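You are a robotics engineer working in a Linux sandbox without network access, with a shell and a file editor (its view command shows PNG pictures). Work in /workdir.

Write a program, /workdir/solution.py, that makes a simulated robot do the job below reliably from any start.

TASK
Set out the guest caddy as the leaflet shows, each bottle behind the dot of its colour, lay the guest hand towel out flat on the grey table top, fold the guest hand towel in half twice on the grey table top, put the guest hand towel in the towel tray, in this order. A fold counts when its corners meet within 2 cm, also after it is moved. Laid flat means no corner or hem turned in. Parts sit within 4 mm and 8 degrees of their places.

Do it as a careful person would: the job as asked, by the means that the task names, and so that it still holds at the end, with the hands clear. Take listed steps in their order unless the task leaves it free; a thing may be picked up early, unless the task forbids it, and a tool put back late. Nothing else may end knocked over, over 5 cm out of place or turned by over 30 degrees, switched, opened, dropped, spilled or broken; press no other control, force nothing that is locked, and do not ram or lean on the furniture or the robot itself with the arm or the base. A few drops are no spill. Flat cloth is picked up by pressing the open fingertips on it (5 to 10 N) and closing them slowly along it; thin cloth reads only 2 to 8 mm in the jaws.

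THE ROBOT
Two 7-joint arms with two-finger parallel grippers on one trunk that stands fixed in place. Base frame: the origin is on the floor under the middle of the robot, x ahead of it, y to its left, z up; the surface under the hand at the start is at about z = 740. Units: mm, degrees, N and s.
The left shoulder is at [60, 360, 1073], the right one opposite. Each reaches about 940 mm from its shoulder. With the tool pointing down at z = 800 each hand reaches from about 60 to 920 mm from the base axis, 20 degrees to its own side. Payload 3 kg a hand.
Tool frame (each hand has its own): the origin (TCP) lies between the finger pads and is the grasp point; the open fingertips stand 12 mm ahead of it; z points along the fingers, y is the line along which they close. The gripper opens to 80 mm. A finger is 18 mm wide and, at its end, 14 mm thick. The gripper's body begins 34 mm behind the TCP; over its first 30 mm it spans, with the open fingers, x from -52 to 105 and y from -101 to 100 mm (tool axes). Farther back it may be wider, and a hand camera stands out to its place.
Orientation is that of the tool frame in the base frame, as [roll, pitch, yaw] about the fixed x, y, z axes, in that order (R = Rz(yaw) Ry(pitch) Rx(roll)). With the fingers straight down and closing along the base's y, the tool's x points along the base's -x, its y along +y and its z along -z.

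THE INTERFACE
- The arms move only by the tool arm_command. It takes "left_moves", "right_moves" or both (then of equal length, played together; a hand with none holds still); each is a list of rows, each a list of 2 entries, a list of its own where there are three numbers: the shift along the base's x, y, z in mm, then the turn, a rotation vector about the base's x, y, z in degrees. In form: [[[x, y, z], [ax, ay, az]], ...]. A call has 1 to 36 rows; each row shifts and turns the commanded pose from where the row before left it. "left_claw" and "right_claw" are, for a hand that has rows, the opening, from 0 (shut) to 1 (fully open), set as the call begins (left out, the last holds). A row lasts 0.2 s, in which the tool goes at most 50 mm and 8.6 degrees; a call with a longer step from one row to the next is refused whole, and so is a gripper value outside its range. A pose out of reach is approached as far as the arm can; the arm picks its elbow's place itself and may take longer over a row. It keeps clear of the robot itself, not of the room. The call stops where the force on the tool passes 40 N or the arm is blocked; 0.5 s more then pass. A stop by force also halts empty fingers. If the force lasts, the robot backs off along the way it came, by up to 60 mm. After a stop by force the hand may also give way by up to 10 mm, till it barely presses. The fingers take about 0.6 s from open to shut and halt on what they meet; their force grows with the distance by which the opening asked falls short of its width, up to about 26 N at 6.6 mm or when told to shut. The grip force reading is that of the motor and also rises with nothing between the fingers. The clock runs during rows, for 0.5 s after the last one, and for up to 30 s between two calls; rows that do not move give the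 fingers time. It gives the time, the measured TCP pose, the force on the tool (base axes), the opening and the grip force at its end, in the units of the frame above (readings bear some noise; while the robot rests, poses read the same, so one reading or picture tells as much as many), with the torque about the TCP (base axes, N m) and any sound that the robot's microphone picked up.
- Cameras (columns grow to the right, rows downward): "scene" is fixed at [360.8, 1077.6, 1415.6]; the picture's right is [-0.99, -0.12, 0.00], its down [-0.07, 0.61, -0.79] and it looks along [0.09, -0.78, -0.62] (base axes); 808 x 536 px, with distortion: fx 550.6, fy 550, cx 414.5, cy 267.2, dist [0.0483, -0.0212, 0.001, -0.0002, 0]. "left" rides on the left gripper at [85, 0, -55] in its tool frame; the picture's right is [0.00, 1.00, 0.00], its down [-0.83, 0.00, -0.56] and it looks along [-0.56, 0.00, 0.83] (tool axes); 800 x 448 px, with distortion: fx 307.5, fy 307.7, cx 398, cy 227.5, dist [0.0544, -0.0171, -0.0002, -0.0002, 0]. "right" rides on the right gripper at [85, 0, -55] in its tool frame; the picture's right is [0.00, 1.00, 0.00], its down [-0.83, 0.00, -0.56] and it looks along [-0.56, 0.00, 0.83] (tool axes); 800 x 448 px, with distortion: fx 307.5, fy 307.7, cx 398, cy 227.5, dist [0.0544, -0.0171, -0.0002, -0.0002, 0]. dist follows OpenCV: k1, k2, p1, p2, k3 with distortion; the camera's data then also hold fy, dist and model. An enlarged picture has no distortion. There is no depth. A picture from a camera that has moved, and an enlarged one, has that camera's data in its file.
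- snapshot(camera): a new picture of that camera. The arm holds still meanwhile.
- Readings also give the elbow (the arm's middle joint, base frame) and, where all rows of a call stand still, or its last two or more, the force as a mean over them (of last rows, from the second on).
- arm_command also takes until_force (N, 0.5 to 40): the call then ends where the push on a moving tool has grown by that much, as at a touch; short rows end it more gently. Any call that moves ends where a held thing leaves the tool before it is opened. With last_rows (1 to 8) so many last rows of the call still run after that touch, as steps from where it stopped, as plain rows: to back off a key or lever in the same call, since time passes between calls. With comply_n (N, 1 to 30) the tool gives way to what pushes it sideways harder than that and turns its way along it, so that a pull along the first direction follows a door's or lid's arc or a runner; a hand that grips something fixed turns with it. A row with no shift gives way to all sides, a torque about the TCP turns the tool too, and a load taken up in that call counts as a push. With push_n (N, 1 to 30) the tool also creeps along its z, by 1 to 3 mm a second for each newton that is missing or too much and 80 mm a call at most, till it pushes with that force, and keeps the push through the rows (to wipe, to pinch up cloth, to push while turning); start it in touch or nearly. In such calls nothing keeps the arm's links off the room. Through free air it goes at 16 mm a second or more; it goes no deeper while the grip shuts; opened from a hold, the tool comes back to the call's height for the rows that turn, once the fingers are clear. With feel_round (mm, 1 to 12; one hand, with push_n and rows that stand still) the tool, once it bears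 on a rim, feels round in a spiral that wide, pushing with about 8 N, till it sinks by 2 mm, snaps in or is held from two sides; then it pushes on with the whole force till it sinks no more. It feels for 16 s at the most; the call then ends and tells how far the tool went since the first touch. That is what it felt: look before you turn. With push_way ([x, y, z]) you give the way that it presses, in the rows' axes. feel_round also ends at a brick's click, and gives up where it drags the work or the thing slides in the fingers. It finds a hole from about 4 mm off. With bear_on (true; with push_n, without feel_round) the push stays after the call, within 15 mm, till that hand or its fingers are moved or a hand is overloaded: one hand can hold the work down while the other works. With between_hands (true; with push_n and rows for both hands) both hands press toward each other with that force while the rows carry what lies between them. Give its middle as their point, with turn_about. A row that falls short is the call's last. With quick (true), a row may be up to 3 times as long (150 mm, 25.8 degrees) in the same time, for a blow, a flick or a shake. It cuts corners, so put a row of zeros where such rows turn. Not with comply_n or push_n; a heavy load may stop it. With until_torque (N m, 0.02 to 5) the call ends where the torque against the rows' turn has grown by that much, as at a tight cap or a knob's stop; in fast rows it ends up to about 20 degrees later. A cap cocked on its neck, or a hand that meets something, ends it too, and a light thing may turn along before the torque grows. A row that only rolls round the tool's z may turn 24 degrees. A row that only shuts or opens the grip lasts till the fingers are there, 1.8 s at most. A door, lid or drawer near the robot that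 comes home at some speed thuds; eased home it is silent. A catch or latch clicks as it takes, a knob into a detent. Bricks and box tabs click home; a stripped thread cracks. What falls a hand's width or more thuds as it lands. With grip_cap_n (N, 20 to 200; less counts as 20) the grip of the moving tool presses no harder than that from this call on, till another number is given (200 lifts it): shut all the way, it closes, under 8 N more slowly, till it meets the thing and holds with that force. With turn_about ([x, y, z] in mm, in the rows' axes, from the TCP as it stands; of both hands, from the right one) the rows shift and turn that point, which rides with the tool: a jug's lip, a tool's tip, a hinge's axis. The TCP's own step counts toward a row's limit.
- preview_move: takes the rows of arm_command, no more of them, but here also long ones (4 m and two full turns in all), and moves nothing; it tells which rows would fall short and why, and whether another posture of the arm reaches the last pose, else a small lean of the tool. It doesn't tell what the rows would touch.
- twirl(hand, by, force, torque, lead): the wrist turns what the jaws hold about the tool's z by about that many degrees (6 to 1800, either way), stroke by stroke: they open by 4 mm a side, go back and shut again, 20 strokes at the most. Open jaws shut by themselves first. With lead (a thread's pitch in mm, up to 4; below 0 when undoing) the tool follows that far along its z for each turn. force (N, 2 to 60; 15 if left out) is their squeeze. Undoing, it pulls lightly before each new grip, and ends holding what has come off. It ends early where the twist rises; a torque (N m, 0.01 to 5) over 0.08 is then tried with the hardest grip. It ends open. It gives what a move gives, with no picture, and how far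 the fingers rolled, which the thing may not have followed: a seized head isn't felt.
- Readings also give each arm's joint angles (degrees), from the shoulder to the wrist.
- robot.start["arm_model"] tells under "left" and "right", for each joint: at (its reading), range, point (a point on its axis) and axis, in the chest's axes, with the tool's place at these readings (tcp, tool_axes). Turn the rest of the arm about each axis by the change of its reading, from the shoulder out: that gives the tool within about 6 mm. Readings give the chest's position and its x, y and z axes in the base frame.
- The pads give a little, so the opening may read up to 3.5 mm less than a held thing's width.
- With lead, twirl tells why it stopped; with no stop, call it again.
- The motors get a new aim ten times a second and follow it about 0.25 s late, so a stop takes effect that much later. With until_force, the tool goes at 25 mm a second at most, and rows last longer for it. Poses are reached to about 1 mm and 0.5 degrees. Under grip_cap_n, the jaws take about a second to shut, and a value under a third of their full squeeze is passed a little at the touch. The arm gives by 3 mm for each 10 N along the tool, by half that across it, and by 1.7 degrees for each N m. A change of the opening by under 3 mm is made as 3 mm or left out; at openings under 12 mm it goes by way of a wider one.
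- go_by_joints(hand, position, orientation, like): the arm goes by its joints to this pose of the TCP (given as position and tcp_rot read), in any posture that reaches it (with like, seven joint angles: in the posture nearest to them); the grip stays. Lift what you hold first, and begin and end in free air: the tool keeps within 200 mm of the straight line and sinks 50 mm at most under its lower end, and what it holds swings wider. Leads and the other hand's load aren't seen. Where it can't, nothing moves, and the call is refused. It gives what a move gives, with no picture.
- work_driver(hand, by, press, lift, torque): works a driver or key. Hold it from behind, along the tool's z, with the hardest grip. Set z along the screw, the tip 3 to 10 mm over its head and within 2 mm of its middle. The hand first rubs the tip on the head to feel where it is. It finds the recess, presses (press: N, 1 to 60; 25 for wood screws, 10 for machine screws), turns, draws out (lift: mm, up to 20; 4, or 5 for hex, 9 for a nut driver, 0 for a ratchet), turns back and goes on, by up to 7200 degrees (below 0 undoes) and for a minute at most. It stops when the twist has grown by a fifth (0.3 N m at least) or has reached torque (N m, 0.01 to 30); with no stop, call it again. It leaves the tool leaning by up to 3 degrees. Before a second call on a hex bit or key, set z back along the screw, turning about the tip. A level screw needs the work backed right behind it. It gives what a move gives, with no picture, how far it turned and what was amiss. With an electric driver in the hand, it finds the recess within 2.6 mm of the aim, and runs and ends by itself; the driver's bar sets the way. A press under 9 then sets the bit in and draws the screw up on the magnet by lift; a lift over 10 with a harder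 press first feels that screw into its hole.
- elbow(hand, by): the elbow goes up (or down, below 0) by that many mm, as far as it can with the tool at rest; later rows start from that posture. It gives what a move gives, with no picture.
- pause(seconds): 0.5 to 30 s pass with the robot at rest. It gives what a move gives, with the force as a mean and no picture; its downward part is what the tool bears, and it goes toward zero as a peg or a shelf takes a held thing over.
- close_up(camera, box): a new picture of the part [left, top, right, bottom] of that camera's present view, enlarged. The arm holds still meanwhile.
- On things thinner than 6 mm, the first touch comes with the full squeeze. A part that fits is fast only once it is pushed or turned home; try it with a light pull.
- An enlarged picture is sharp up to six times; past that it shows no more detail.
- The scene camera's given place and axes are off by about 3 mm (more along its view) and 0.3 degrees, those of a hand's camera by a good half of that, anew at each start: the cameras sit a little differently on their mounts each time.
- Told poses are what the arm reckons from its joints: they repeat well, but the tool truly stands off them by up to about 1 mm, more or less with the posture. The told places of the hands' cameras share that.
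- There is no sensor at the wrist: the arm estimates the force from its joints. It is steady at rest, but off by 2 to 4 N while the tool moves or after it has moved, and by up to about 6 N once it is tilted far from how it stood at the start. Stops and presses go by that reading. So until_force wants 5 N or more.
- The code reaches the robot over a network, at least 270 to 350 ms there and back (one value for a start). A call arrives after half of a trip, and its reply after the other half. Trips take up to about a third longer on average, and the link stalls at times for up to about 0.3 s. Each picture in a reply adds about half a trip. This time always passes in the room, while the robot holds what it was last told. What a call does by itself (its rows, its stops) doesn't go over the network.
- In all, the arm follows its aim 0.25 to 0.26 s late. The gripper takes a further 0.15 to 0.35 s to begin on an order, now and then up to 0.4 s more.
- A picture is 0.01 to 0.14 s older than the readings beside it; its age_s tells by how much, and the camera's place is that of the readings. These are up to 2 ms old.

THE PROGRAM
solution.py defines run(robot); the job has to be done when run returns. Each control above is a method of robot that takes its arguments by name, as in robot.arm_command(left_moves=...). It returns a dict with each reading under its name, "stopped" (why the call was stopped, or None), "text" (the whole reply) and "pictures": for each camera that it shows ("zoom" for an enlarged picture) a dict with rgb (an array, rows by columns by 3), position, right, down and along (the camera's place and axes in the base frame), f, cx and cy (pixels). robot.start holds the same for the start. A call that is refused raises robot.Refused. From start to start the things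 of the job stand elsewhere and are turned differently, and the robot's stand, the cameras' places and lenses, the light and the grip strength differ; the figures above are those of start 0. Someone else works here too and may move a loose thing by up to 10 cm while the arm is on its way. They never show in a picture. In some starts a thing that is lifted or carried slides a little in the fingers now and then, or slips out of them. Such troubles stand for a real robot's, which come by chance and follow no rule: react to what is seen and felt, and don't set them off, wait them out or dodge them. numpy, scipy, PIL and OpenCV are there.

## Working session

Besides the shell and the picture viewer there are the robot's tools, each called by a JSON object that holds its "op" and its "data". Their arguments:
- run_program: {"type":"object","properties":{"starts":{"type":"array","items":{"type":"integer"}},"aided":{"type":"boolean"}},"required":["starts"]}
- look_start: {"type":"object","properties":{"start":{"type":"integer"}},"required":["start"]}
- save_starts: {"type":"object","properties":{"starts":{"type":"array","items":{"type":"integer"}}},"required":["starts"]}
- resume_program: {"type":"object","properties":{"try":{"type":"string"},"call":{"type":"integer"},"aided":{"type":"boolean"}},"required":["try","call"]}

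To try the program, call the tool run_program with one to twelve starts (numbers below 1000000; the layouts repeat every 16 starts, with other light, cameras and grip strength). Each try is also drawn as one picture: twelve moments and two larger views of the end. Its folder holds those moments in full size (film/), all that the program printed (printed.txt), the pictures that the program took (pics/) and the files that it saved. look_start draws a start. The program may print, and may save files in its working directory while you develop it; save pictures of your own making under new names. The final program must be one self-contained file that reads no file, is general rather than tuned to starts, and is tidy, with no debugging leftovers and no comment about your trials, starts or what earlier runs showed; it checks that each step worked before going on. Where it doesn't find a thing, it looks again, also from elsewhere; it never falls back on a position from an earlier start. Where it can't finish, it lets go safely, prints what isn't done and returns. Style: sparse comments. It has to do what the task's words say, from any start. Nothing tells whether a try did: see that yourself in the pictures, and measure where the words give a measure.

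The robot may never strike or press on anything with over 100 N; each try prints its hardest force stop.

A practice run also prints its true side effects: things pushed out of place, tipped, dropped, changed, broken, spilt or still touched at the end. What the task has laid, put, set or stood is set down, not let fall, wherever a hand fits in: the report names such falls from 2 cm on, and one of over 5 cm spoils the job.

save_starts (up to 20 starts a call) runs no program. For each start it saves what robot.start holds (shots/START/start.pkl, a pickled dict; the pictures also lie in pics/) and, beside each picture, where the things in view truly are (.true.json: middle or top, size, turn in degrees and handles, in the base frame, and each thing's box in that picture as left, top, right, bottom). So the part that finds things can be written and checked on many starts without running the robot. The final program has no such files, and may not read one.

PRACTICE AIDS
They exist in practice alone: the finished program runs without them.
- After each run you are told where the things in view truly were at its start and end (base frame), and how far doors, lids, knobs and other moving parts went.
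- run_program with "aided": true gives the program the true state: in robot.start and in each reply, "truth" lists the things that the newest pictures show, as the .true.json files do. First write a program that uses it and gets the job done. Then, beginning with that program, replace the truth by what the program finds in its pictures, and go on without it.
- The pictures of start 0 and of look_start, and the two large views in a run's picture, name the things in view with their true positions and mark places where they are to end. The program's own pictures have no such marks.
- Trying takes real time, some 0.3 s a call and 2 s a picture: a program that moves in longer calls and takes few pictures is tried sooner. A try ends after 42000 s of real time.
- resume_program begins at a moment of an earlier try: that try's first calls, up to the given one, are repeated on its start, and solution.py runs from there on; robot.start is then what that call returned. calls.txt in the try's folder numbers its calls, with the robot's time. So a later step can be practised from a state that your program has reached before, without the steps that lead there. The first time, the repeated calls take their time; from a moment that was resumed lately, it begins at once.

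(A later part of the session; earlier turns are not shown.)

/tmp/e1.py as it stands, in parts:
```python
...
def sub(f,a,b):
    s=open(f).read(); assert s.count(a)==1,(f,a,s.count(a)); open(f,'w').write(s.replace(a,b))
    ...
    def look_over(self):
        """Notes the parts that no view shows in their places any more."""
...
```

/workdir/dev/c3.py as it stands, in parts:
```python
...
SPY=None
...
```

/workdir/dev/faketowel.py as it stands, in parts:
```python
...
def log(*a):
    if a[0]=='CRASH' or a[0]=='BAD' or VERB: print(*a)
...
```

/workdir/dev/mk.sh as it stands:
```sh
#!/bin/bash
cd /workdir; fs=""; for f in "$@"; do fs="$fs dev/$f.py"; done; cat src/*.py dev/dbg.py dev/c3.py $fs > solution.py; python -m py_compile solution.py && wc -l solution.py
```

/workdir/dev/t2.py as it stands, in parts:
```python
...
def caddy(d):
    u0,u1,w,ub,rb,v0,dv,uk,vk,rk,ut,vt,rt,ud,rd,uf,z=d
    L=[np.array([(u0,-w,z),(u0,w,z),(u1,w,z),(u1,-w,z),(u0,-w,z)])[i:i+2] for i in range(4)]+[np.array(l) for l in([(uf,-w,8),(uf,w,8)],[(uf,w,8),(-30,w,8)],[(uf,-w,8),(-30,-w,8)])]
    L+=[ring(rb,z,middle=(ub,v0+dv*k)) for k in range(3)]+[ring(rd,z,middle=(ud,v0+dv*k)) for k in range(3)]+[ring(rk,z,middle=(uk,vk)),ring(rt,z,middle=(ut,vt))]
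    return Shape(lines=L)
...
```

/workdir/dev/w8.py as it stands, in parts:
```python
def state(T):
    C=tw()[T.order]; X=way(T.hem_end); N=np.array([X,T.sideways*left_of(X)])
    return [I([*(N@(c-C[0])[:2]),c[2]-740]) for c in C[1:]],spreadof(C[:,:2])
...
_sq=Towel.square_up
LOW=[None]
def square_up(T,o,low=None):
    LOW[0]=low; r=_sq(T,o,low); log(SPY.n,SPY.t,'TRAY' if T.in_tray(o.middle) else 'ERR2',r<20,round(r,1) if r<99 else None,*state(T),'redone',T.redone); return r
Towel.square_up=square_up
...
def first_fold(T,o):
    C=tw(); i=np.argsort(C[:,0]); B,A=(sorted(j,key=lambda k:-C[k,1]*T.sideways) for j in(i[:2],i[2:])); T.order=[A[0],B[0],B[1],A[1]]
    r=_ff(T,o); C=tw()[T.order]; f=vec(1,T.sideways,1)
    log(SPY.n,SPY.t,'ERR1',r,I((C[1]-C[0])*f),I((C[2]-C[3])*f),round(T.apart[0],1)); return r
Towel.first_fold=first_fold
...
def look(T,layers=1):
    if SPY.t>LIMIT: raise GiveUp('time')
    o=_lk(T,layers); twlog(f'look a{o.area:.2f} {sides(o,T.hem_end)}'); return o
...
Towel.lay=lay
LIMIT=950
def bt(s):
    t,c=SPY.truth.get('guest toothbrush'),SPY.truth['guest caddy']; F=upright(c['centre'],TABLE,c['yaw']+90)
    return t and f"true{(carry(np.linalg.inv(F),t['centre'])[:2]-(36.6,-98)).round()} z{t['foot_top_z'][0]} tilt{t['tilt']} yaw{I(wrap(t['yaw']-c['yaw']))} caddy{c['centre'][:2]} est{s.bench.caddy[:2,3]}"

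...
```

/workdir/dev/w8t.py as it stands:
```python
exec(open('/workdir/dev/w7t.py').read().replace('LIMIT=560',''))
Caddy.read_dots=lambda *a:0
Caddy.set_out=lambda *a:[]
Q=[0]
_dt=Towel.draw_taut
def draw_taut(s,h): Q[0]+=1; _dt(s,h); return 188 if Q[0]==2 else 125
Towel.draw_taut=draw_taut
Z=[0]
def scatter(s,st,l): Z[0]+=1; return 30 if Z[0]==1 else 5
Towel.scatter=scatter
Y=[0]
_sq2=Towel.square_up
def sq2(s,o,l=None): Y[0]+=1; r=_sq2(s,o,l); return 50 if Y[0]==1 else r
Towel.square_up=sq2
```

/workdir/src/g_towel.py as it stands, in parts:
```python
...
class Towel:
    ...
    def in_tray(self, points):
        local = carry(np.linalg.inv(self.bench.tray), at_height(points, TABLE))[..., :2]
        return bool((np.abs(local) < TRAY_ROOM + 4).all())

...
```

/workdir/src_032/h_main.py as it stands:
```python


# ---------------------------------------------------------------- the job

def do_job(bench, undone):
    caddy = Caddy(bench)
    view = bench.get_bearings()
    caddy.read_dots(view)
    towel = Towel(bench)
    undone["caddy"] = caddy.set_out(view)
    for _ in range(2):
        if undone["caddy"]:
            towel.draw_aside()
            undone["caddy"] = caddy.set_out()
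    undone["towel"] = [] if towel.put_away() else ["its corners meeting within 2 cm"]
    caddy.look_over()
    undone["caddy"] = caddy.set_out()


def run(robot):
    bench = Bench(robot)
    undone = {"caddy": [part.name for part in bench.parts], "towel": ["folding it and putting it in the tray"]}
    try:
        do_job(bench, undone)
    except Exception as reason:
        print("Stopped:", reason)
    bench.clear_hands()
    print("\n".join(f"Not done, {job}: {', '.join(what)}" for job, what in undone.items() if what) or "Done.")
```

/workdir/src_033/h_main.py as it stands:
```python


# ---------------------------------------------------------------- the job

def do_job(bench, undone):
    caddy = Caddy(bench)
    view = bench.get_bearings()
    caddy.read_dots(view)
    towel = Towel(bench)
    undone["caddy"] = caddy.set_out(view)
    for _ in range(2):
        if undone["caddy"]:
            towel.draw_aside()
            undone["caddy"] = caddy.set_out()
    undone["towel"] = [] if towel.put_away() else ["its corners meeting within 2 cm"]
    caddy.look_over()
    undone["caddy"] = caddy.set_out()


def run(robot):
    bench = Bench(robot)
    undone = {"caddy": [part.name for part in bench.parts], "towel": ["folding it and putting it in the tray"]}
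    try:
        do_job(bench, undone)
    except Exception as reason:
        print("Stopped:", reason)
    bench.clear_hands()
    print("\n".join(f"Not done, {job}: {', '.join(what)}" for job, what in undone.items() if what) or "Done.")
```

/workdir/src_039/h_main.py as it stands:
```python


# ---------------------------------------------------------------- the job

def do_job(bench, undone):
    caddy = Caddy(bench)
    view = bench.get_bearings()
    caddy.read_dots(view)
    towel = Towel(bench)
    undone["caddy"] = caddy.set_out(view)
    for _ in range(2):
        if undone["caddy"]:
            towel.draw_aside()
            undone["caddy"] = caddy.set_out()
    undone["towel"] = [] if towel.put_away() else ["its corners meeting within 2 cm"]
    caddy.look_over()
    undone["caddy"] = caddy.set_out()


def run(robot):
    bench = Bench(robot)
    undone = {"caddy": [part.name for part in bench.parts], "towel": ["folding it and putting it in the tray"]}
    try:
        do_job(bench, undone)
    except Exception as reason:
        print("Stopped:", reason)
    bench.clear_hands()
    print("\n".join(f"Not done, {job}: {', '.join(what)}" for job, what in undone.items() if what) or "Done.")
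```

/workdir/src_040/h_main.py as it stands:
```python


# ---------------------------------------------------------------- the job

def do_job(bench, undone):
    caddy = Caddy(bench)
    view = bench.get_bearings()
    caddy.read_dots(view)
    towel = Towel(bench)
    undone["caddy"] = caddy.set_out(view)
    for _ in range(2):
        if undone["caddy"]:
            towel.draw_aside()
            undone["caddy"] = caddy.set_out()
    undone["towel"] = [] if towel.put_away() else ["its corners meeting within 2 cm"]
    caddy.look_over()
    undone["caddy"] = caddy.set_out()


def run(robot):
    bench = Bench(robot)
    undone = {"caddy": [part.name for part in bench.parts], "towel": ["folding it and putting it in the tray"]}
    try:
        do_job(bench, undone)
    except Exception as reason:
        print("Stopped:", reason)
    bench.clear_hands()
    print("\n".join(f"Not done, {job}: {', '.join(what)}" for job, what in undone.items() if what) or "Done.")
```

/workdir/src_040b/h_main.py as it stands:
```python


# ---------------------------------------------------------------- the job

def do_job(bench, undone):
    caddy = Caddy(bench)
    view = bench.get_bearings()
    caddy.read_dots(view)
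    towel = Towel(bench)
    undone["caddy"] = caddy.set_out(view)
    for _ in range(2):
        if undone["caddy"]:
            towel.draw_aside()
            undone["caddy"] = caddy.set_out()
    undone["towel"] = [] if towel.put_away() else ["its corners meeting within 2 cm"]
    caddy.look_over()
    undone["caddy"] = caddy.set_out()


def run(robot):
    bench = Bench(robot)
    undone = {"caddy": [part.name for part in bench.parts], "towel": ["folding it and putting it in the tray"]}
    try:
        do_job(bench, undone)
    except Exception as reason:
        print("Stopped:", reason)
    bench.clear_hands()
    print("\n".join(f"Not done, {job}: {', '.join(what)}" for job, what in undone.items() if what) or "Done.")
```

```bash
cd /workdir; cat > /tmp/e51.py <<'E'
exec(open('/tmp/e1.py').read().split("g='/workdir")[0])
h='/workdir/src/h_main.py'; w='/workdir/dev/w8.py'
sub(h,"    caddy.look_over()\n",'    undone["caddy"] = ["the last check"]\n    caddy.look_over()\n')
sub(w,"""def square_up(T,o,low=None):
    LOW[0]=low; r=_sq(T,o,low); log(SPY.n,SPY.t,'TRAY' if T.in_tray(o.middle) else 'ERR2',r<20,round(r,1) if r<99 else None,*state(T),'redone',T.redone); return r""",
"""def square_up(T,o,wanted,low=None):
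    LOW[0]=low; r=_sq(T,o,wanted,low); log(SPY.n,SPY.t,'TRAY' if T.in_tray(o.middle) else 'ERR2',r<20,round(r,1) if r<99 else None,*state(T)); return r""")
sub(w,",round(T.apart[0],1)); return r","); return r")
sub(w,"LIMIT=950\n","""_pa=Towel.put_away
def put_away(T):
    try: return _pa(T)
    except GiveUp as e: log(SPY.n,SPY.t,'GIVEUP',e); return False
Towel.put_away=put_away
LIMIT=980
""")
sub('/workdir/dev/w8t.py',"def sq2(s,o,l=None): Y[0]+=1; r=_sq2(s,o,l)","def sq2(s,o,w,l=None): Y[0]+=1; r=_sq2(s,o,w,l)")
E
python /tmp/e51.py; cat dev/w7t.py; cd dev; timeout 400 python faketowel.py w0.py,w8.py,w8t.py 1 -v 2>&1 | tail -50 | cut -c1-200
```

```text
_tr=Towel.transfer
def transfer(T,o,m,d):
    r=_tr(T,o,m,d); X=way(T.hem_end); R.poly=m+np.array([(103,-76),(103,76),(-103,76),(-103,-76)])@np.array([X,left_of(X)]); return r
Towel.transfer=transfer
Towel.scatter=lambda s,st,l:5
K=[0]
def gauge(s,*a):
    K[0]+=1; return vec(-2,-22+8*(K[0]%2==0)),vec(1,1)
Towel.gauge=gauge
Bench.find_tray=lambda s:0
LIMIT=560
_so=Towel.shake_out
def shake_out(s,o): _so(s,o); R.poly=level_quad(s.near+(20,0),330)
Towel.shake_out=shake_out
170 0.0 INSP table [3, 15] [[-207, 0, 3], [-207, -148, 3], [0, -148, 3]] 255 [198, 143, 198, 143]
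170 0.0 ERR2 True 14.3 [[-207, 0, 3], [-207, -148, 3], [0, -148, 3]] 255
172 0.0 look a0.26 [209, 151, 209, 151] [[624, 14, 743], [624, 162, 743], [417, 162, 743], [417, 14, 743]] 1 750
   hems 12:5.6 30:5.8 1-:6.4 -2:6.5
173  gauge l 4 ([-2, -22], [1, 1]) truth low..top [[-1, -1, 3]]
173 0.0 INSP table [3, 23] [[-207, 0, 3], [-207, -148, 3], [0, -148, 3]] 255 [209, 151, 209, 151]
182 0.0 pinch -> True  L4/1 d44 gap[11] [([16.9, 16.7], 0)] pitch[0] at[[603, 122]] 
186 0.0 shake_out -> None   
189 0.0 look a0.78 [326, 295, 326, 295] [[774, -134, 743], [774, 162, 743], [444, 162, 743], [444, -134, 743]] 1 750
   hems 23:1.8 01:2.1 12:3.3 30:3.6
198 0.0 pinch -> True  L1/1 d34 gap[11, 11] [([2.2, 0.0], 0), ([2.2, 0.0], 0)] pitch[0, 0] at[[458, 142], [458, -114]] 
   lay short
200 0.0 draw_taut 120.31 -> 125   
207 0.0 look a0.97 [405, 294, 406, 296] [[835, -134, 743], [835, 162, 743], [424, 162, 743], [424, -134, 743]] 1 750
218 0.0 pinch -> True  L1/1 d34 gap[11, 11] [([2.2, 0.0], 0), ([2.2, 0.0], 0)] pitch[0, 0] at[[436, 142], [437, -115]] 
224  sight 25 [[1, -1], [2, -1]] jaw [[], []] [11, 11]
227 0.0 scatter -> 5   
227 0.0 ERR1 1 [-207, 0, 0] [-207, 0, 0]
230 0.0 look a0.48 [202, 291, 203, 290] [[624, -134, 743], [624, 162, 743], [417, 162, 743], [417, -134, 743]] 1 750
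242 0.0 pinch -> True  L2/2 d56 gap[11, 11] [([9.6, 3.7], 0), ([6.9, 0.8], 0)] pitch[24, 6] at[[426, -111], [611, -110]] 
248  sight 25 [[3, 2], [-2, -1]] jaw [[], []] [11, 11]
255 0.0 look a0.23 [197, 143, 197, 143] [[624, 14, 743], [624, 162, 743], [417, 162, 743], [417, 14, 743]] 1 750
256  gauge l 4 ([-2, -14], [1, 1]) truth low..top [[6, 3, 3]]
256 0.0 INSP table [3, 15] [[-207, 0, 3], [-207, -148, 3], [0, -148, 3]] 255 [197, 143, 197, 143] low [-9, 14] [4, -16]
256 0.0 ERR2 True 14.3 [[-207, 0, 3], [-207, -148, 3], [0, -148, 3]] 255
258 0.0 look a0.23 [198, 143, 198, 143] [[624, 14, 743], [624, 162, 743], [417, 162, 743], [417, 14, 743]] 1 750
260 0.0 look a0.23 [198, 143, 198, 143] [[624, 14, 743], [624, 162, 743], [417, 162, 743], [417, 14, 743]] 1 750
269 0.0 pinch -> True  L4/4 d66 gap[11] [([13.4, -0.1], 0)] pitch[0] at[[590, 105]] 
BAD ['transfer', 'transfer', 'carry'] left [748.2 361.4 786.  -96.    0.    0. ] 606 -51
274 0.0 transfer -> True   
276 0.0 look a0.23 [197, 146, 197, 147] [[790, 274, 743], [816, 423, 743], [613, 459, 743], [587, 310, 743]] 1 750
277  gauge l 4 ([-2, -22], [1, 1]) truth low..top [[9, 4, 3]]
277 0.0 INSP tray [3, 23] [[-206, 0, 3], [-206, -152, 3], [0, -152, 3]] 256 [197, 146, 197, 147]
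BAD ['square_up', 'take_corner', 'pinch'] left [777.9 385.  786.2 -10.2   0.2   1.1] 635 33
286 0.0 pinch -> True  L4/1 d44 gap[11] [([22.8, 23.9], 0)] pitch[0] at[[778, 385]] 
BAD ['square_up', 'square_up', 'release'] left [773.7 361.9 786.8 -10.2   0.2   1.1] 630 35
290 0.0 look a0.23 [197, 146, 197, 147] [[790, 274, 743], [816, 423, 743], [613, 459, 743], [587, 310, 743]] 1 750
291  gauge l 4 ([-2, -14], [1, 1]) truth low..top [[10, 4, 3]]
291 0.0 INSP tray [3, 15] [[-206, 0, 3], [-206, -152, 3], [0, -152, 3]] 256 [197, 146, 197, 147]
291 0.0 TRAY True 14.3 [[-206, 0, 3], [-206, -152, 3], [0, -152, 3]] 256
CRASH ace(Caddy,'see_brush_in_hole',lambda s,v:bt(s),False); trace(Towel,'crosswise_site')
                                                                                                                                                                                  ~~^^^
  File "w8.py", line 36, in bt
    t,c=SPY.truth.get('guest toothbrush'),SPY.truth['guest caddy']; F=upright(c['centre'],TABLE,c['yaw']+90)
                                          ~~~~~~~~~^^^^^^^^^^^^^^^
KeyError: 'guest caddy'

Stopped: 'guest caddy'
Not done, caddy: the last check
  t 1005
```

```bash
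cd /workdir; cat > /tmp/e52.py <<'E'
exec(open('/tmp/e1.py').read().split("g='/workdir")[0])
w='/workdir/dev/w8.py'
sub(w,"def bt(s):\n","def bt(s):\n    if 'guest caddy' not in SPY.truth: return ''\n")
sub(w,"if SPY.t>LIMIT:","if SPY.t>LIMIT and SPY.truth:")
E
python /tmp/e52.py; cd dev; timeout 400 python faketowel.py w0.py,w8.py,w8t.py 1 -v 2>&1 | tail -5 | cut -c1-200; cd ..; dev/mk.sh w0 w8
```

```text
302 0.0 look_over -> None [0.0, 0.0, 0.0, 0.0, 0.0]  cpu3
302 0.0 set_out -> []   
302 0.0 DONE {'caddy': [], 'towel': []}
Done.
  t 1005
2470 solution.py
```

{"op": "run_program", "data": {"starts": [192,193,194,195,196,197,200,202,203,205,206,207], "aided": true}}

```text
start 192: the program ran to its end; ended at 1060 s after 458 calls; force stops 0; side effects: none; picture: runs/041_start192/film.png
truly, at the start (base frame, mm): guest shampoo bottle middle [392.0, -57.0, 786.0], turned -105.0 degrees; guest conditioner bottle middle [401.0, -124.0, 786.0], turned -81.0 degrees; guest lotion bottle middle [530.0, 3.0, 786.0], turned 49.0 degrees; guest beaker middle [419.0, -332.0, 783.0], turned 76.0 degrees; guest soap dish middle [416.0, -207.0, 748.0], turned -90.0 degrees; guest soap middle [389.0, 14.0, 751.0], turned -128.0 degrees; guest toothbrush middle [327.0, -206.0, 761.0], turned -6.0 degrees; guest hand towel middle [465.0, 258.0, 761.0], its own corners [[486.0, 194.0, 743.0], [562.0, 259.0, 743.0], [553.0, 345.0, 743.0], [307.0, 329.0, 744.0]], 29% lying open; grey table top top [638.0, 200.0, 740.0], turned -90.0 degrees; towel tray top [496.0, 592.0, 746.0], turned -86.0 degrees; guest caddy middle [592.0, -160.0, 757.0], turned -90.0 degrees; caddy leaflet middle [829.0, -127.0, 873.0], turned -99.0 degrees; towel tray middle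 [496.0, 592.0, 757.0], turned -86.0 degrees; toothbrush rest middle [330.0, -182.0, 749.0], turned -96.0 degrees
truly, at the end (base frame, mm): guest shampoo bottle middle [628.0, -63.0, 794.0], turned -106.0 degrees; guest conditioner bottle middle [627.0, -107.0, 794.0], turned -81.0 degrees; guest lotion bottle middle [627.0, -150.0, 794.0], turned 49.0 degrees; guest beaker middle [622.0, -206.0, 791.0], turned 76.0 degrees; guest soap dish middle [556.0, -95.0, 756.0], turned -90.0 degrees; guest soap middle [555.0, -96.0, 764.0], turned 90.0 degrees; guest toothbrush middle [629.0, -260.0, 832.0], turned -90.0 degrees; guest hand towel middle [486.0, 284.0, 747.0], its own corners [[639.0, 469.0, 743.0], [384.0, 471.0, 775.0], [322.0, 99.0, 744.0], [530.0, 82.0, 752.0]], 79% lying open; grey table top top [638.0, 200.0, 740.0], turned -90.0 degrees; towel tray top [496.0, 592.0, 746.0], turned -86.0 degrees; towel tray middle [496.0, 592.0, 757.0], turned -86.0 degrees
Not done, towel: its corners meeting within 2 cm

start 193: the program ran to its end; ended at 684 s after 352 calls; force stops 0; side effects: none; picture: runs/041_start193/film.png
truly, at the start (base frame, mm): guest shampoo bottle middle [536.0, -304.0, 786.0], turned -77.0 degrees; guest conditioner bottle middle [527.0, -399.0, 786.0], turned -119.0 degrees; guest lotion bottle middle [709.0, -120.0, 786.0], turned 60.0 degrees; guest beaker middle [669.0, -528.0, 783.0], turned -93.0 degrees; guest soap dish middle [504.0, -160.0, 748.0], turned -106.0 degrees; guest soap middle [586.0, -470.0, 751.0], turned -98.0 degrees; guest toothbrush middle [471.0, -354.0, 761.0], turned 4.0 degrees; guest hand towel middle [665.0, 56.0, 762.0], its own corners [[708.0, -6.0, 743.0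], [769.0, 61.0, 743.0], [714.0, 187.0, 743.0], [489.0, 79.0, 751.0]], 32% lying open; grey table top top [738.0, 0.0, 740.0], turned -90.0 degrees; towel tray top [702.0, 367.0, 746.0], turned -100.0 degrees; towel tray middle [702.0, 367.0, 757.0], turned -100.0 degrees; toothbrush rest middle [470.0, -330.0, 749.0], turned -86.0 degrees; guest caddy middle [692.0, -360.0, 757.0], turned -90.0 degrees
truly, at the end (base frame, mm): guest shampoo bottle middle [728.0, -261.0, 794.0], turned -77.0 degrees; guest conditioner bottle middle [728.0, -306.0, 794.0], turned -118.0 degrees; guest lotion bottle middle [728.0, -350.0, 794.0], turned 61.0 degrees; guest beaker middle [721.0, -407.0, 791.0], turned -92.0 degrees; guest soap dish middle [656.0, -294.0, 756.0], turned -90.0 degrees; guest soap middle [657.0, -295.0, 764.0], turned -90.0 degrees; guest hand towel middle [706.0, 352.0, 758.0], its own corners [[816.0, 395.0, 765.0], [813.0, 404.0, 749.0], [803.0, 418.0, 754.0], [817.0, 414.0, 754.0]], 27% lying open; grey table top top [738.0, 0.0, 740.0], turned -90.0 degrees; towel tray top [702.0, 367.0, 746.0], turned -100.0 degrees
Done.

start 194: the program ran to its end; ended at 1021 s after 465 calls; force stops 0; side effects: none; picture: runs/041_start194/film.png
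truly, at the start (base frame, mm): guest shampoo bottle middle [456.0, -272.0, 786.0], turned -75.0 degrees; guest conditioner bottle middle [504.0, -356.0, 786.0], turned -73.0 degrees; guest lotion bottle middle [627.0, -190.0, 786.0], turned 150.0 degrees; guest beaker middle [405.0, -534.0, 783.0], turned -145.0 degrees; guest soap dish middle [499.0, -125.0, 748.0], turned 168.0 degrees; guest soap middle [524.0, -474.0, 751.0], turned 98.0 degrees; guest toothbrush middle [399.0, -397.0, 761.0], turned 2.0 degrees; guest hand towel middle [534.0, -11.0, 763.0], its own corners [[572.0, -74.0, 743.0], [634.0, 4.0, 743.0], [595.0, 107.0, 743.0], [361.0, 25.0, 748.0]], 31% lying open; grey table top top [688.0, 0.0, 740.0], turned -90.0 degrees; towel tray top [576.0, 376.0, 746.0], turned -85.0 degrees; guest caddy middle [642.0, -360.0, 757.0], turned -90.0 degrees; toothbrush rest middle [400.0, -373.0, 749.0], turned -88.0 degrees; towel tray middle [576.0, 376.0, 757.0], turned -85.0 degrees; caddy leaflet middle [857.0, -412.0, 873.0], turned -87.0 degrees
truly, at the end (base frame, mm): guest shampoo bottle middle [677.0, -262.0, 794.0], turned -74.0 degrees; guest conditioner bottle middle [678.0, -306.0, 794.0], turned -73.0 degrees; guest lotion bottle middle [678.0, -349.0, 794.0], turned 151.0 degrees; guest beaker middle [671.0, -407.0, 791.0], turned -145.0 degrees; guest soap dish middle [605.0, -294.0, 756.0], turned 90.0 degrees; guest soap middle [605.0, -295.0, 764.0], turned 90.0 degrees; guest toothbrush middle [678.0, -460.0, 832.0], turned -89.0 degrees; guest hand towel middle [552.0, -3.0, 743.0], its own corners [[357.0, -150.0, 743.0], [344.0, 139.0, 746.0], [756.0, 143.0, 746.0], [756.0, -153.0, 743.0]], 99% lying open; grey table top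 top [688.0, 0.0, 740.0], turned -90.0 degrees; towel tray top [576.0, 376.0, 746.0], turned -85.0 degrees
Not done, towel: its corners meeting within 2 cm

start 195: the program ran to its end; ended at 1072 s after 477 calls; force stops 0; side effects: wj shampoo on the floor; picture: runs/041_start195/film.png
truly, at the start (base frame, mm): guest shampoo bottle middle [403.0, -168.0, 786.0], turned -92.0 degrees; guest conditioner bottle middle [491.0, -309.0, 786.0], turned -75.0 degrees; guest lotion bottle middle [489.0, -104.0, 786.0], turned 80.0 degrees; guest beaker middle [482.0, -374.0, 783.0], turned 179.0 degrees; guest soap dish middle [374.0, -439.0, 748.0], turned 0.0 degrees; guest soap middle [457.0, -239.0, 751.0], turned -39.0 degrees; guest toothbrush middle [331.0, -274.0, 761.0], turned -35.0 degrees; guest hand towel middle [467.0, 102.0, 761.0], its own corners [[466.0, 32.0, 743.0], [560.0, 66.0, 743.0], [583.0, 159.0, 743.0], [339.0, 221.0, 748.0]], 30% lying open; grey table top top [638.0, 100.0, 740.0], turned -90.0 degrees; guest caddy middle [592.0, -260.0, 757.0], turned -90.0 degrees; caddy leaflet middle [802.0, -172.0, 873.0], turned -92.0 degrees; towel tray middle [487.0, 505.0, 757.0], turned -81.0 degrees; toothbrush rest middle [346.0, -255.0, 749.0], turned -125.0 degrees
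truly, at the end (base frame, mm): guest shampoo bottle middle [312.0, -68.0, 15.0], turned -67.0 degrees; guest conditioner bottle middle [628.0, -207.0, 794.0], turned -75.0 degrees; guest lotion bottle middle [629.0, -251.0, 794.0], turned 80.0 degrees; guest beaker middle [622.0, -307.0, 791.0], turned 180.0 degrees; guest soap dish middle [555.0, -195.0, 756.0], turned 90.0 degrees; guest soap middle [554.0, -194.0, 764.0], turned -90.0 degrees; guest toothbrush middle [629.0, -359.0, 832.0], turned -89.0 degrees; guest hand towel middle [496.0, 195.0, 746.0], its own corners [[603.0, 46.0, 743.0], [585.0, 342.0, 743.0], [586.0, 352.0, 749.0], [601.0, 61.0, 752.0]], 53% lying open; grey table top top [638.0, 100.0, 740.0], turned -90.0 degrees; towel tray top [487.0, 505.0, 746.0], turned -81.0 degrees; towel tray middle [487.0, 505.0, 757.0], turned -81.0 degrees
Not done, caddy: green bottle
Not done, towel: its corners meeting within 2 cm

start 196: the program ran to its end; ended at 1008 s after 473 calls; force stops 0; side effects: none; picture: runs/041_start196/film.png
truly, at the start (base frame, mm): guest shampoo bottle middle [550.0, -338.0, 786.0], turned 27.0 degrees; guest conditioner bottle middle [585.0, -401.0, 786.0], turned -96.0 degrees; guest lotion bottle middle [581.0, -191.0, 786.0], turned -83.0 degrees; guest beaker middle [630.0, -569.0, 783.0], turned -133.0 degrees; guest soap dish middle [673.0, -110.0, 748.0], turned -72.0 degrees; guest soap middle [519.0, -411.0, 751.0], turned -126.0 degrees; guest toothbrush middle [468.0, -244.0, 761.0], turned 3.0 degrees; guest hand towel middle [595.0, -6.0, 767.0], its own corners [[601.0, -80.0, 743.0], [709.0, -117.0, 758.0], [673.0, -50.0, 778.0], [507.0, 121.0, 765.0]], 23% lying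 open; grey table top top [738.0, 0.0, 740.0], turned -90.0 degrees; towel tray top [681.0, 419.0, 746.0], turned -72.0 degrees; toothbrush rest middle [468.0, -220.0, 749.0], turned -87.0 degrees; guest caddy middle [692.0, -360.0, 757.0], turned -90.0 degrees; towel tray middle [681.0, 419.0, 757.0], turned -72.0 degrees
truly, at the end (base frame, mm): guest shampoo bottle middle [728.0, -262.0, 794.0], turned 28.0 degrees; guest conditioner bottle middle [729.0, -306.0, 794.0], turned -96.0 degrees; guest lotion bottle middle [729.0, -350.0, 794.0], turned -83.0 degrees; guest beaker middle [723.0, -407.0, 791.0], turned -133.0 degrees; guest soap dish middle [656.0, -295.0, 756.0], turned -90.0 degrees; guest soap middle [657.0, -294.0, 764.0], turned -90.0 degrees; guest hand towel middle [615.0, -4.0, 755.0], its own corners [[392.0, 15.0, 743.0], [666.0, 82.0, 750.0], [720.0, 41.0, 745.0], [685.0, 69.0, 743.0]], 42% lying open; towel tray top [681.0, 419.0, 746.0], turned -72.0 degrees
Not done, towel: its corners meeting within 2 cm

start 197: the program ran to its end; ended at 1033 s after 452 calls; force stops 0; side effects: none; picture: runs/041_start197/film.png
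truly, at the start (base frame, mm): guest shampoo bottle middle [492.0, -516.0, 786.0], turned -79.0 degrees; guest conditioner bottle middle [552.0, -568.0, 786.0], turned -55.0 degrees; guest lotion bottle middle [560.0, -480.0, 786.0], turned -120.0 degrees; guest beaker middle [618.0, -748.0, 783.0], turned 57.0 degrees; guest soap dish middle [461.0, -425.0, 748.0], turned -48.0 degrees; guest soap middle [629.0, -357.0, 751.0], turned -159.0 degrees; guest toothbrush middle [438.0, -574.0, 761.0], turned 0.0 degrees; guest hand towel middle [586.0, -165.0, 762.0], its own corners [[618.0, -229.0, 743.0], [684.0, -155.0, 743.0], [655.0, -58.0, 743.0], [412.0, -122.0, 750.0]], 31% lying open; grey table top top [738.0, -200.0, 740.0], turned -90.0 degrees; towel tray top [592.0, 119.0, 746.0], turned -115.0 degrees; toothbrush rest middle [440.0, -550.0, 749.0], turned -90.0 degrees; guest caddy middle [692.0, -560.0, 757.0], turned -90.0 degrees; towel tray middle [592.0, 119.0, 757.0], turned -115.0 degrees
truly, at the end (base frame, mm): guest shampoo bottle middle [728.0, -462.0, 794.0], turned -79.0 degrees; guest conditioner bottle middle [729.0, -507.0, 794.0], turned -55.0 degrees; guest lotion bottle middle [729.0, -551.0, 794.0], turned -120.0 degrees; guest beaker middle [722.0, -606.0, 791.0], turned 58.0 degrees; guest soap dish middle [657.0, -495.0, 756.0], turned -90.0 degrees; guest soap middle [656.0, -494.0, 764.0], turned -90.0 degrees; guest toothbrush middle [728.0, -658.0, 832.0], turned -88.0 degrees; guest hand towel middle [480.0, -208.0, 755.0], its own corners [[469.0, -376.0, 743.0], [528.0, -306.0, 743.0], [607.0, -96.0, 745.0], [525.0, 10.0, 743.0]], 36% lying open; grey table top top [738.0, -200.0, 740.0], turned -90.0 degrees;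 toothbrush rest middle [439.0, -550.0, 749.0], turned -90.0 degrees
Not done, towel: its corners meeting within 2 cm

start 200: the program ran to its end; ended at 1031 s after 473 calls; force stops 0; side effects: none; picture: runs/041_start200/film.png
truly, at the start (base frame, mm): guest shampoo bottle middle [458.0, -277.0, 786.0], turned -167.0 degrees; guest conditioner bottle middle [514.0, -324.0, 786.0], turned -109.0 degrees; guest lotion bottle middle [515.0, -236.0, 786.0], turned -18.0 degrees; guest beaker middle [502.0, -511.0, 783.0], turned -84.0 degrees; guest soap dish middle [501.0, -132.0, 748.0], turned 102.0 degrees; guest soap middle [500.0, -423.0, 751.0], turned -83.0 degrees; guest toothbrush middle [395.0, -379.0, 761.0], turned 1.0 degrees; guest hand towel middle [535.0, 144.0, 766.0], its own corners [[567.0, 83.0, 743.0], [632.0, 150.0, 743.0], [606.0, 247.0, 773.0], [369.0, 194.0, 744.0]], 28% lying open; grey table top top [688.0, 50.0, 740.0], turned -90.0 degrees; towel tray top [646.0, 365.0, 746.0], turned -64.0 degrees; guest caddy middle [642.0, -310.0, 757.0], turned -90.0 degrees; caddy leaflet middle [851.0, -211.0, 873.0], turned -88.0 degrees; toothbrush rest middle [396.0, -355.0, 749.0], turned -89.0 degrees; towel tray middle [646.0, 365.0, 757.0], turned -64.0 degrees
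truly, at the end (base frame, mm): guest shampoo bottle middle [677.0, -213.0, 794.0], turned -165.0 degrees; guest conditioner bottle middle [678.0, -256.0, 794.0], turned -105.0 degrees; guest lotion bottle middle [678.0, -299.0, 794.0], turned -17.0 degrees; guest beaker middle [671.0, -357.0, 791.0], turned -83.0 degrees; guest soap dish middle [605.0, -245.0, 756.0], turned 90.0 degrees; guest soap middle [603.0, -244.0, 764.0], turned -90.0 degrees; guest toothbrush middle [678.0, -409.0, 832.0], turned -90.0 degrees; guest hand towel middle [494.0, 9.0, 745.0], its own corners [[425.0, -137.0, 765.0], [436.0, 154.0, 760.0], [668.0, 155.0, 743.0], [664.0, -142.0, 745.0]], 73% lying open; grey table top top [688.0, 50.0, 740.0], turned -90.0 degrees
Not done, towel: its corners meeting within 2 cm

start 202: the program ran to its end; ended at 957 s after 476 calls; force stops 0; side effects: none; picture: runs/041_start202/film.png
truly, at the start (base frame, mm): guest shampoo bottle middle [525.0, -312.0, 786.0], turned -56.0 degrees; guest conditioner bottle middle [574.0, -410.0, 786.0], turned -112.0 degrees; guest lotion bottle middle [462.0, -221.0, 786.0], turned 67.0 degrees; guest beaker middle [473.0, -513.0, 783.0], turned -128.0 degrees; guest soap dish middle [558.0, -151.0, 748.0], turned 177.0 degrees; guest soap middle [648.0, -562.0, 751.0], turned -40.0 degrees; guest toothbrush middle [443.0, -365.0, 761.0], turned -14.0 degrees; guest hand towel middle [576.0, -14.0, 762.0], its own corners [[592.0, -81.0, 743.0], [677.0, -26.0, 743.0], [666.0, 76.0, 743.0], [423.0, 66.0, 747.0]], 29% lying open; grey table top top [738.0, 0.0, 740.0], turned -90.0 degrees; towel tray top [710.0, 375.0, 746.0], turned -68.0 degrees; toothbrush rest middle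 [450.0, -342.0, 749.0], turned -104.0 degrees; guest caddy middle [692.0, -360.0, 757.0], turned -90.0 degrees; towel tray middle [710.0, 375.0, 757.0], turned -68.0 degrees
truly, at the end (base frame, mm): guest shampoo bottle middle [727.0, -262.0, 794.0], turned -55.0 degrees; guest conditioner bottle middle [729.0, -306.0, 794.0], turned -111.0 degrees; guest lotion bottle middle [728.0, -350.0, 794.0], turned 68.0 degrees; guest beaker middle [722.0, -407.0, 791.0], turned -127.0 degrees; guest soap dish middle [654.0, -295.0, 756.0], turned 90.0 degrees; guest soap middle [654.0, -294.0, 764.0], turned -90.0 degrees; guest toothbrush middle [729.0, -459.0, 832.0], turned -85.0 degrees; guest hand towel middle [719.0, 371.0, 758.0], its own corners [[801.0, 455.0, 766.0], [785.0, 462.0, 749.0], [790.0, 471.0, 754.0], [792.0, 471.0, 759.0]], 27% lying open; grey table top top [738.0, 0.0, 740.0], turned -90.0 degrees; towel tray top [710.0, 375.0, 746.0], turned -68.0 degrees
Done.

start 203: the program ran to its end; ended at 685 s after 344 calls; force stops 0; side effects: none; picture: runs/041_start203/film.png
truly, at the start (base frame, mm): guest shampoo bottle middle [463.0, -386.0, 786.0], turned -68.0 degrees; guest conditioner bottle middle [537.0, -498.0, 786.0], turned 90.0 degrees; guest lotion bottle middle [633.0, -244.0, 786.0], turned -102.0 degrees; guest beaker middle [435.0, -598.0, 783.0], turned -54.0 degrees; guest soap dish middle [478.0, -240.0, 748.0], turned -113.0 degrees; guest soap middle [613.0, -631.0, 751.0], turned 162.0 degrees; guest toothbrush middle [398.0, -417.0, 761.0], turned -5.0 degrees; guest hand towel middle [600.0, -21.0, 762.0], its own corners [[631.0, -81.0, 743.0], [697.0, -11.0, 743.0], [682.0, 72.0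, 743.0], [441.0, 40.0, 752.0]], 29% lying open; grey table top top [688.0, -50.0, 740.0], turned -90.0 degrees; towel tray top [575.0, 300.0, 746.0], turned -113.0 degrees; toothbrush rest middle [401.0, -393.0, 749.0], turned -95.0 degrees; guest caddy middle [642.0, -410.0, 757.0], turned -90.0 degrees; towel tray middle [575.0, 300.0, 757.0], turned -113.0 degrees; caddy leaflet middle [871.0, -447.0, 873.0], turned -94.0 degrees
truly, at the end (base frame, mm): guest shampoo bottle middle [678.0, -312.0, 794.0], turned -68.0 degrees; guest conditioner bottle middle [678.0, -355.0, 794.0], turned 90.0 degrees; guest lotion bottle middle [678.0, -400.0, 794.0], turned -88.0 degrees; guest beaker middle [671.0, -456.0, 791.0], turned -54.0 degrees; guest soap dish middle [606.0, -343.0, 756.0], turned -90.0 degrees; guest soap middle [606.0, -343.0, 764.0], turned 89.0 degrees; guest toothbrush middle [678.0, -508.0, 832.0], turned -86.0 degrees; guest hand towel middle [584.0, 310.0, 758.0], its own corners [[655.0, 220.0, 749.0], [654.0, 207.0, 763.0], [650.0, 200.0, 751.0], [635.0, 205.0, 749.0]], 27% lying open; grey table top top [688.0, -50.0, 740.0], turned -90.0 degrees; towel tray top [575.0, 300.0, 746.0], turned -113.0 degrees; toothbrush rest middle [402.0, -393.0, 749.0], turned -96.0 degrees
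Done.

start 205: the program ran to its end; ended at 1041 s after 526 calls; force stops 0; side effects: none; picture: runs/041_start205/film.png
truly, at the start (base frame, mm): guest shampoo bottle middle [350.0, -200.0, 786.0], turned -107.0 degrees; guest conditioner bottle middle [384.0, -343.0, 786.0], turned 98.0 degrees; guest lotion bottle middle [425.0, -22.0, 786.0], turned -17.0 degrees; guest beaker middle [564.0, -435.0, 783.0], turned 168.0 degrees; guest soap dish middle [242.0, -96.0, 748.0], turned -101.0 degrees; guest soap middle [296.0, -398.0, 751.0], turned -89.0 degrees; guest toothbrush middle [235.0, -243.0, 761.0], turned 5.0 degrees; guest hand towel middle [417.0, 142.0, 761.0], its own corners [[420.0, 74.0, 743.0], [514.0, 119.0, 743.0], [526.0, 203.0, 743.0], [281.0, 246.0, 749.0]], 31% lying open; grey table top top [538.0, 100.0, 740.0], turned -90.0 degrees; towel tray top [393.0, 394.0, 746.0], turned -75.0 degrees; guest caddy middle [492.0, -260.0, 757.0], turned -90.0 degrees; caddy leaflet middle [745.0, -130.0, 873.0], turned -85.0 degrees; toothbrush rest middle [235.0, -219.0, 749.0], turned -85.0 degrees; towel tray middle [393.0, 394.0, 757.0], turned -75.0 degrees
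truly, at the end (base frame, mm): guest shampoo bottle middle [528.0, -162.0, 794.0], turned -106.0 degrees; guest conditioner bottle middle [527.0, -206.0, 794.0], turned 68.0 degrees; guest lotion bottle middle [527.0, -250.0, 794.0], turned -16.0 degrees; guest beaker middle [521.0, -307.0, 791.0], turned 168.0 degrees; guest soap dish middle [455.0, -195.0, 756.0], turned -90.0 degrees; guest soap middle [454.0, -194.0, 764.0], turned 90.0 degrees; guest toothbrush middle [529.0, -358.0, 832.0], turned -88.0 degrees; guest hand towel middle [301.0, 55.0, 746.0], its own corners [[388.0, -97.0, 743.0], [404.0, 196.0, 743.0], [402.0, 206.0, 751.0], [395.0, -84.0, 760.0]], 52% lying open; grey table top top [538.0, 100.0, 740.0], turned -90.0 degrees; towel tray top [391.0, 434.0, 746.0], turned -75.0 degrees; towel tray middle [391.0, 434.0, 757.0], turned -75.0 degrees
Not done, towel: its corners meeting within 2 cm

start 206: the program ran to its end; ended at 1014 s after 443 calls; force stops 0; side effects: none; picture: runs/041_start206/film.png
truly, at the start (base frame, mm): guest shampoo bottle middle [348.0, -100.0, 786.0], turned -17.0 degrees; guest conditioner bottle middle [383.0, -300.0, 786.0], turned -146.0 degrees; guest lotion bottle middle [438.0, -33.0, 786.0], turned 175.0 degrees; guest beaker middle [305.0, -399.0, 783.0], turned -75.0 degrees; guest soap dish middle [352.0, -14.0, 748.0], turned -147.0 degrees; guest soap middle [342.0, -167.0, 751.0], turned 94.0 degrees; guest toothbrush middle [287.0, -214.0, 761.0], turned 0.0 degrees; guest hand towel middle [445.0, 213.0, 761.0], its own corners [[448.0, 145.0, 743.0], [541.0, 188.0, 743.0], [555.0, 268.0, 743.0], [309.0, 320.0, 748.0]], 30% lying open; grey table top top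 [588.0, 150.0, 740.0], turned -90.0 degrees; towel tray top [449.0, 557.0, 746.0], turned -61.0 degrees; guest caddy middle [542.0, -210.0, 757.0], turned -90.0 degrees; caddy leaflet middle [765.0, -162.0, 873.0], turned -89.0 degrees; toothbrush rest middle [288.0, -190.0, 749.0], turned -90.0 degrees; towel tray middle [449.0, 557.0, 757.0], turned -61.0 degrees
truly, at the end (base frame, mm): guest shampoo bottle middle [577.0, -112.0, 794.0], turned -17.0 degrees; guest conditioner bottle middle [578.0, -156.0, 794.0], turned -175.0 degrees; guest lotion bottle middle [577.0, -201.0, 794.0], turned 176.0 degrees; guest beaker middle [573.0, -258.0, 791.0], turned -90.0 degrees; guest soap dish middle [505.0, -145.0, 756.0], turned 90.0 degrees; guest soap middle [503.0, -146.0, 764.0], turned -90.0 degrees; guest toothbrush middle [578.0, -309.0, 832.0], turned -89.0 degrees; guest hand towel middle [438.0, 262.0, 759.0], its own corners [[428.0, 115.0, 748.0], [475.0, 120.0, 749.0], [493.0, 421.0, 743.0], [499.0, 374.0, 745.0]], 30% lying open; grey table top top [588.0, 150.0, 740.0], turned -90.0 degrees; towel tray top [449.0, 557.0, 746.0], turned -61.0 degrees; towel tray middle [449.0, 557.0, 757.0], turned -61.0 degrees
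Not done, towel: its corners meeting within 2 cm

start 207: the program ran to its end; ended at 1021 s after 467 calls; force stops 0; side effects: none; picture: runs/041_start207/film.png
truly, at the start (base frame, mm): guest shampoo bottle middle [452.0, -221.0, 786.0], turned -100.0 degrees; guest conditioner bottle middle [542.0, -414.0, 786.0], turned 167.0 degrees; guest lotion bottle middle [504.0, -252.0, 786.0], turned -80.0 degrees; guest beaker middle [584.0, -557.0, 783.0], turned -105.0 degrees; guest soap dish middle [418.0, -100.0, 748.0], turned -96.0 degrees; guest soap middle [491.0, -342.0, 751.0], turned 104.0 degrees; guest toothbrush middle [386.0, -341.0, 761.0], turned -22.0 degrees; guest hand towel middle [552.0, 33.0, 762.0], its own corners [[577.0, -32.0, 743.0], [651.0, 31.0, 743.0], [640.0, 127.0, 743.0], [397.0, 107.0, 745.0]], 28% lying open; grey table top top [688.0, 50.0, 740.0], turned -90.0 degrees; towel tray top [603.0, 386.0, 746.0], turned -61.0 degrees; towel tray middle [603.0, 386.0, 757.0], turned -61.0 degrees; toothbrush rest middle [396.0, -319.0, 749.0], turned -112.0 degrees; guest caddy middle [642.0, -310.0, 757.0], turned -90.0 degrees; caddy leaflet middle [860.0, -284.0, 873.0], turned -100.0 degrees
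truly, at the end (base frame, mm): guest shampoo bottle middle [740.0, -222.0, 794.0], turned -107.0 degrees; guest conditioner bottle middle [735.0, -267.0, 794.0], turned 159.0 degrees; guest lotion bottle middle [729.0, -311.0, 794.0], turned -69.0 degrees; guest beaker middle [715.0, -365.0, 791.0], turned -97.0 degrees; guest soap dish middle [665.0, -247.0, 756.0], turned -97.0 degrees; guest soap middle [663.0, -248.0, 764.0], turned 83.0 degrees; guest toothbrush middle [386.0, -341.0, 761.0], turned -22.0 degrees; guest hand towel middle [628.0, 437.0, 758.0], its own corners [[697.0, 531.0, 767.0], [705.0, 531.0, 749.0], [695.0, 540.0, 755.0], [691.0, 543.0, 760.0]], 27% lying open; towel tray top [617.0, 441.0, 746.0], turned -68.0 degrees
Not done, caddy: toothbrush
```

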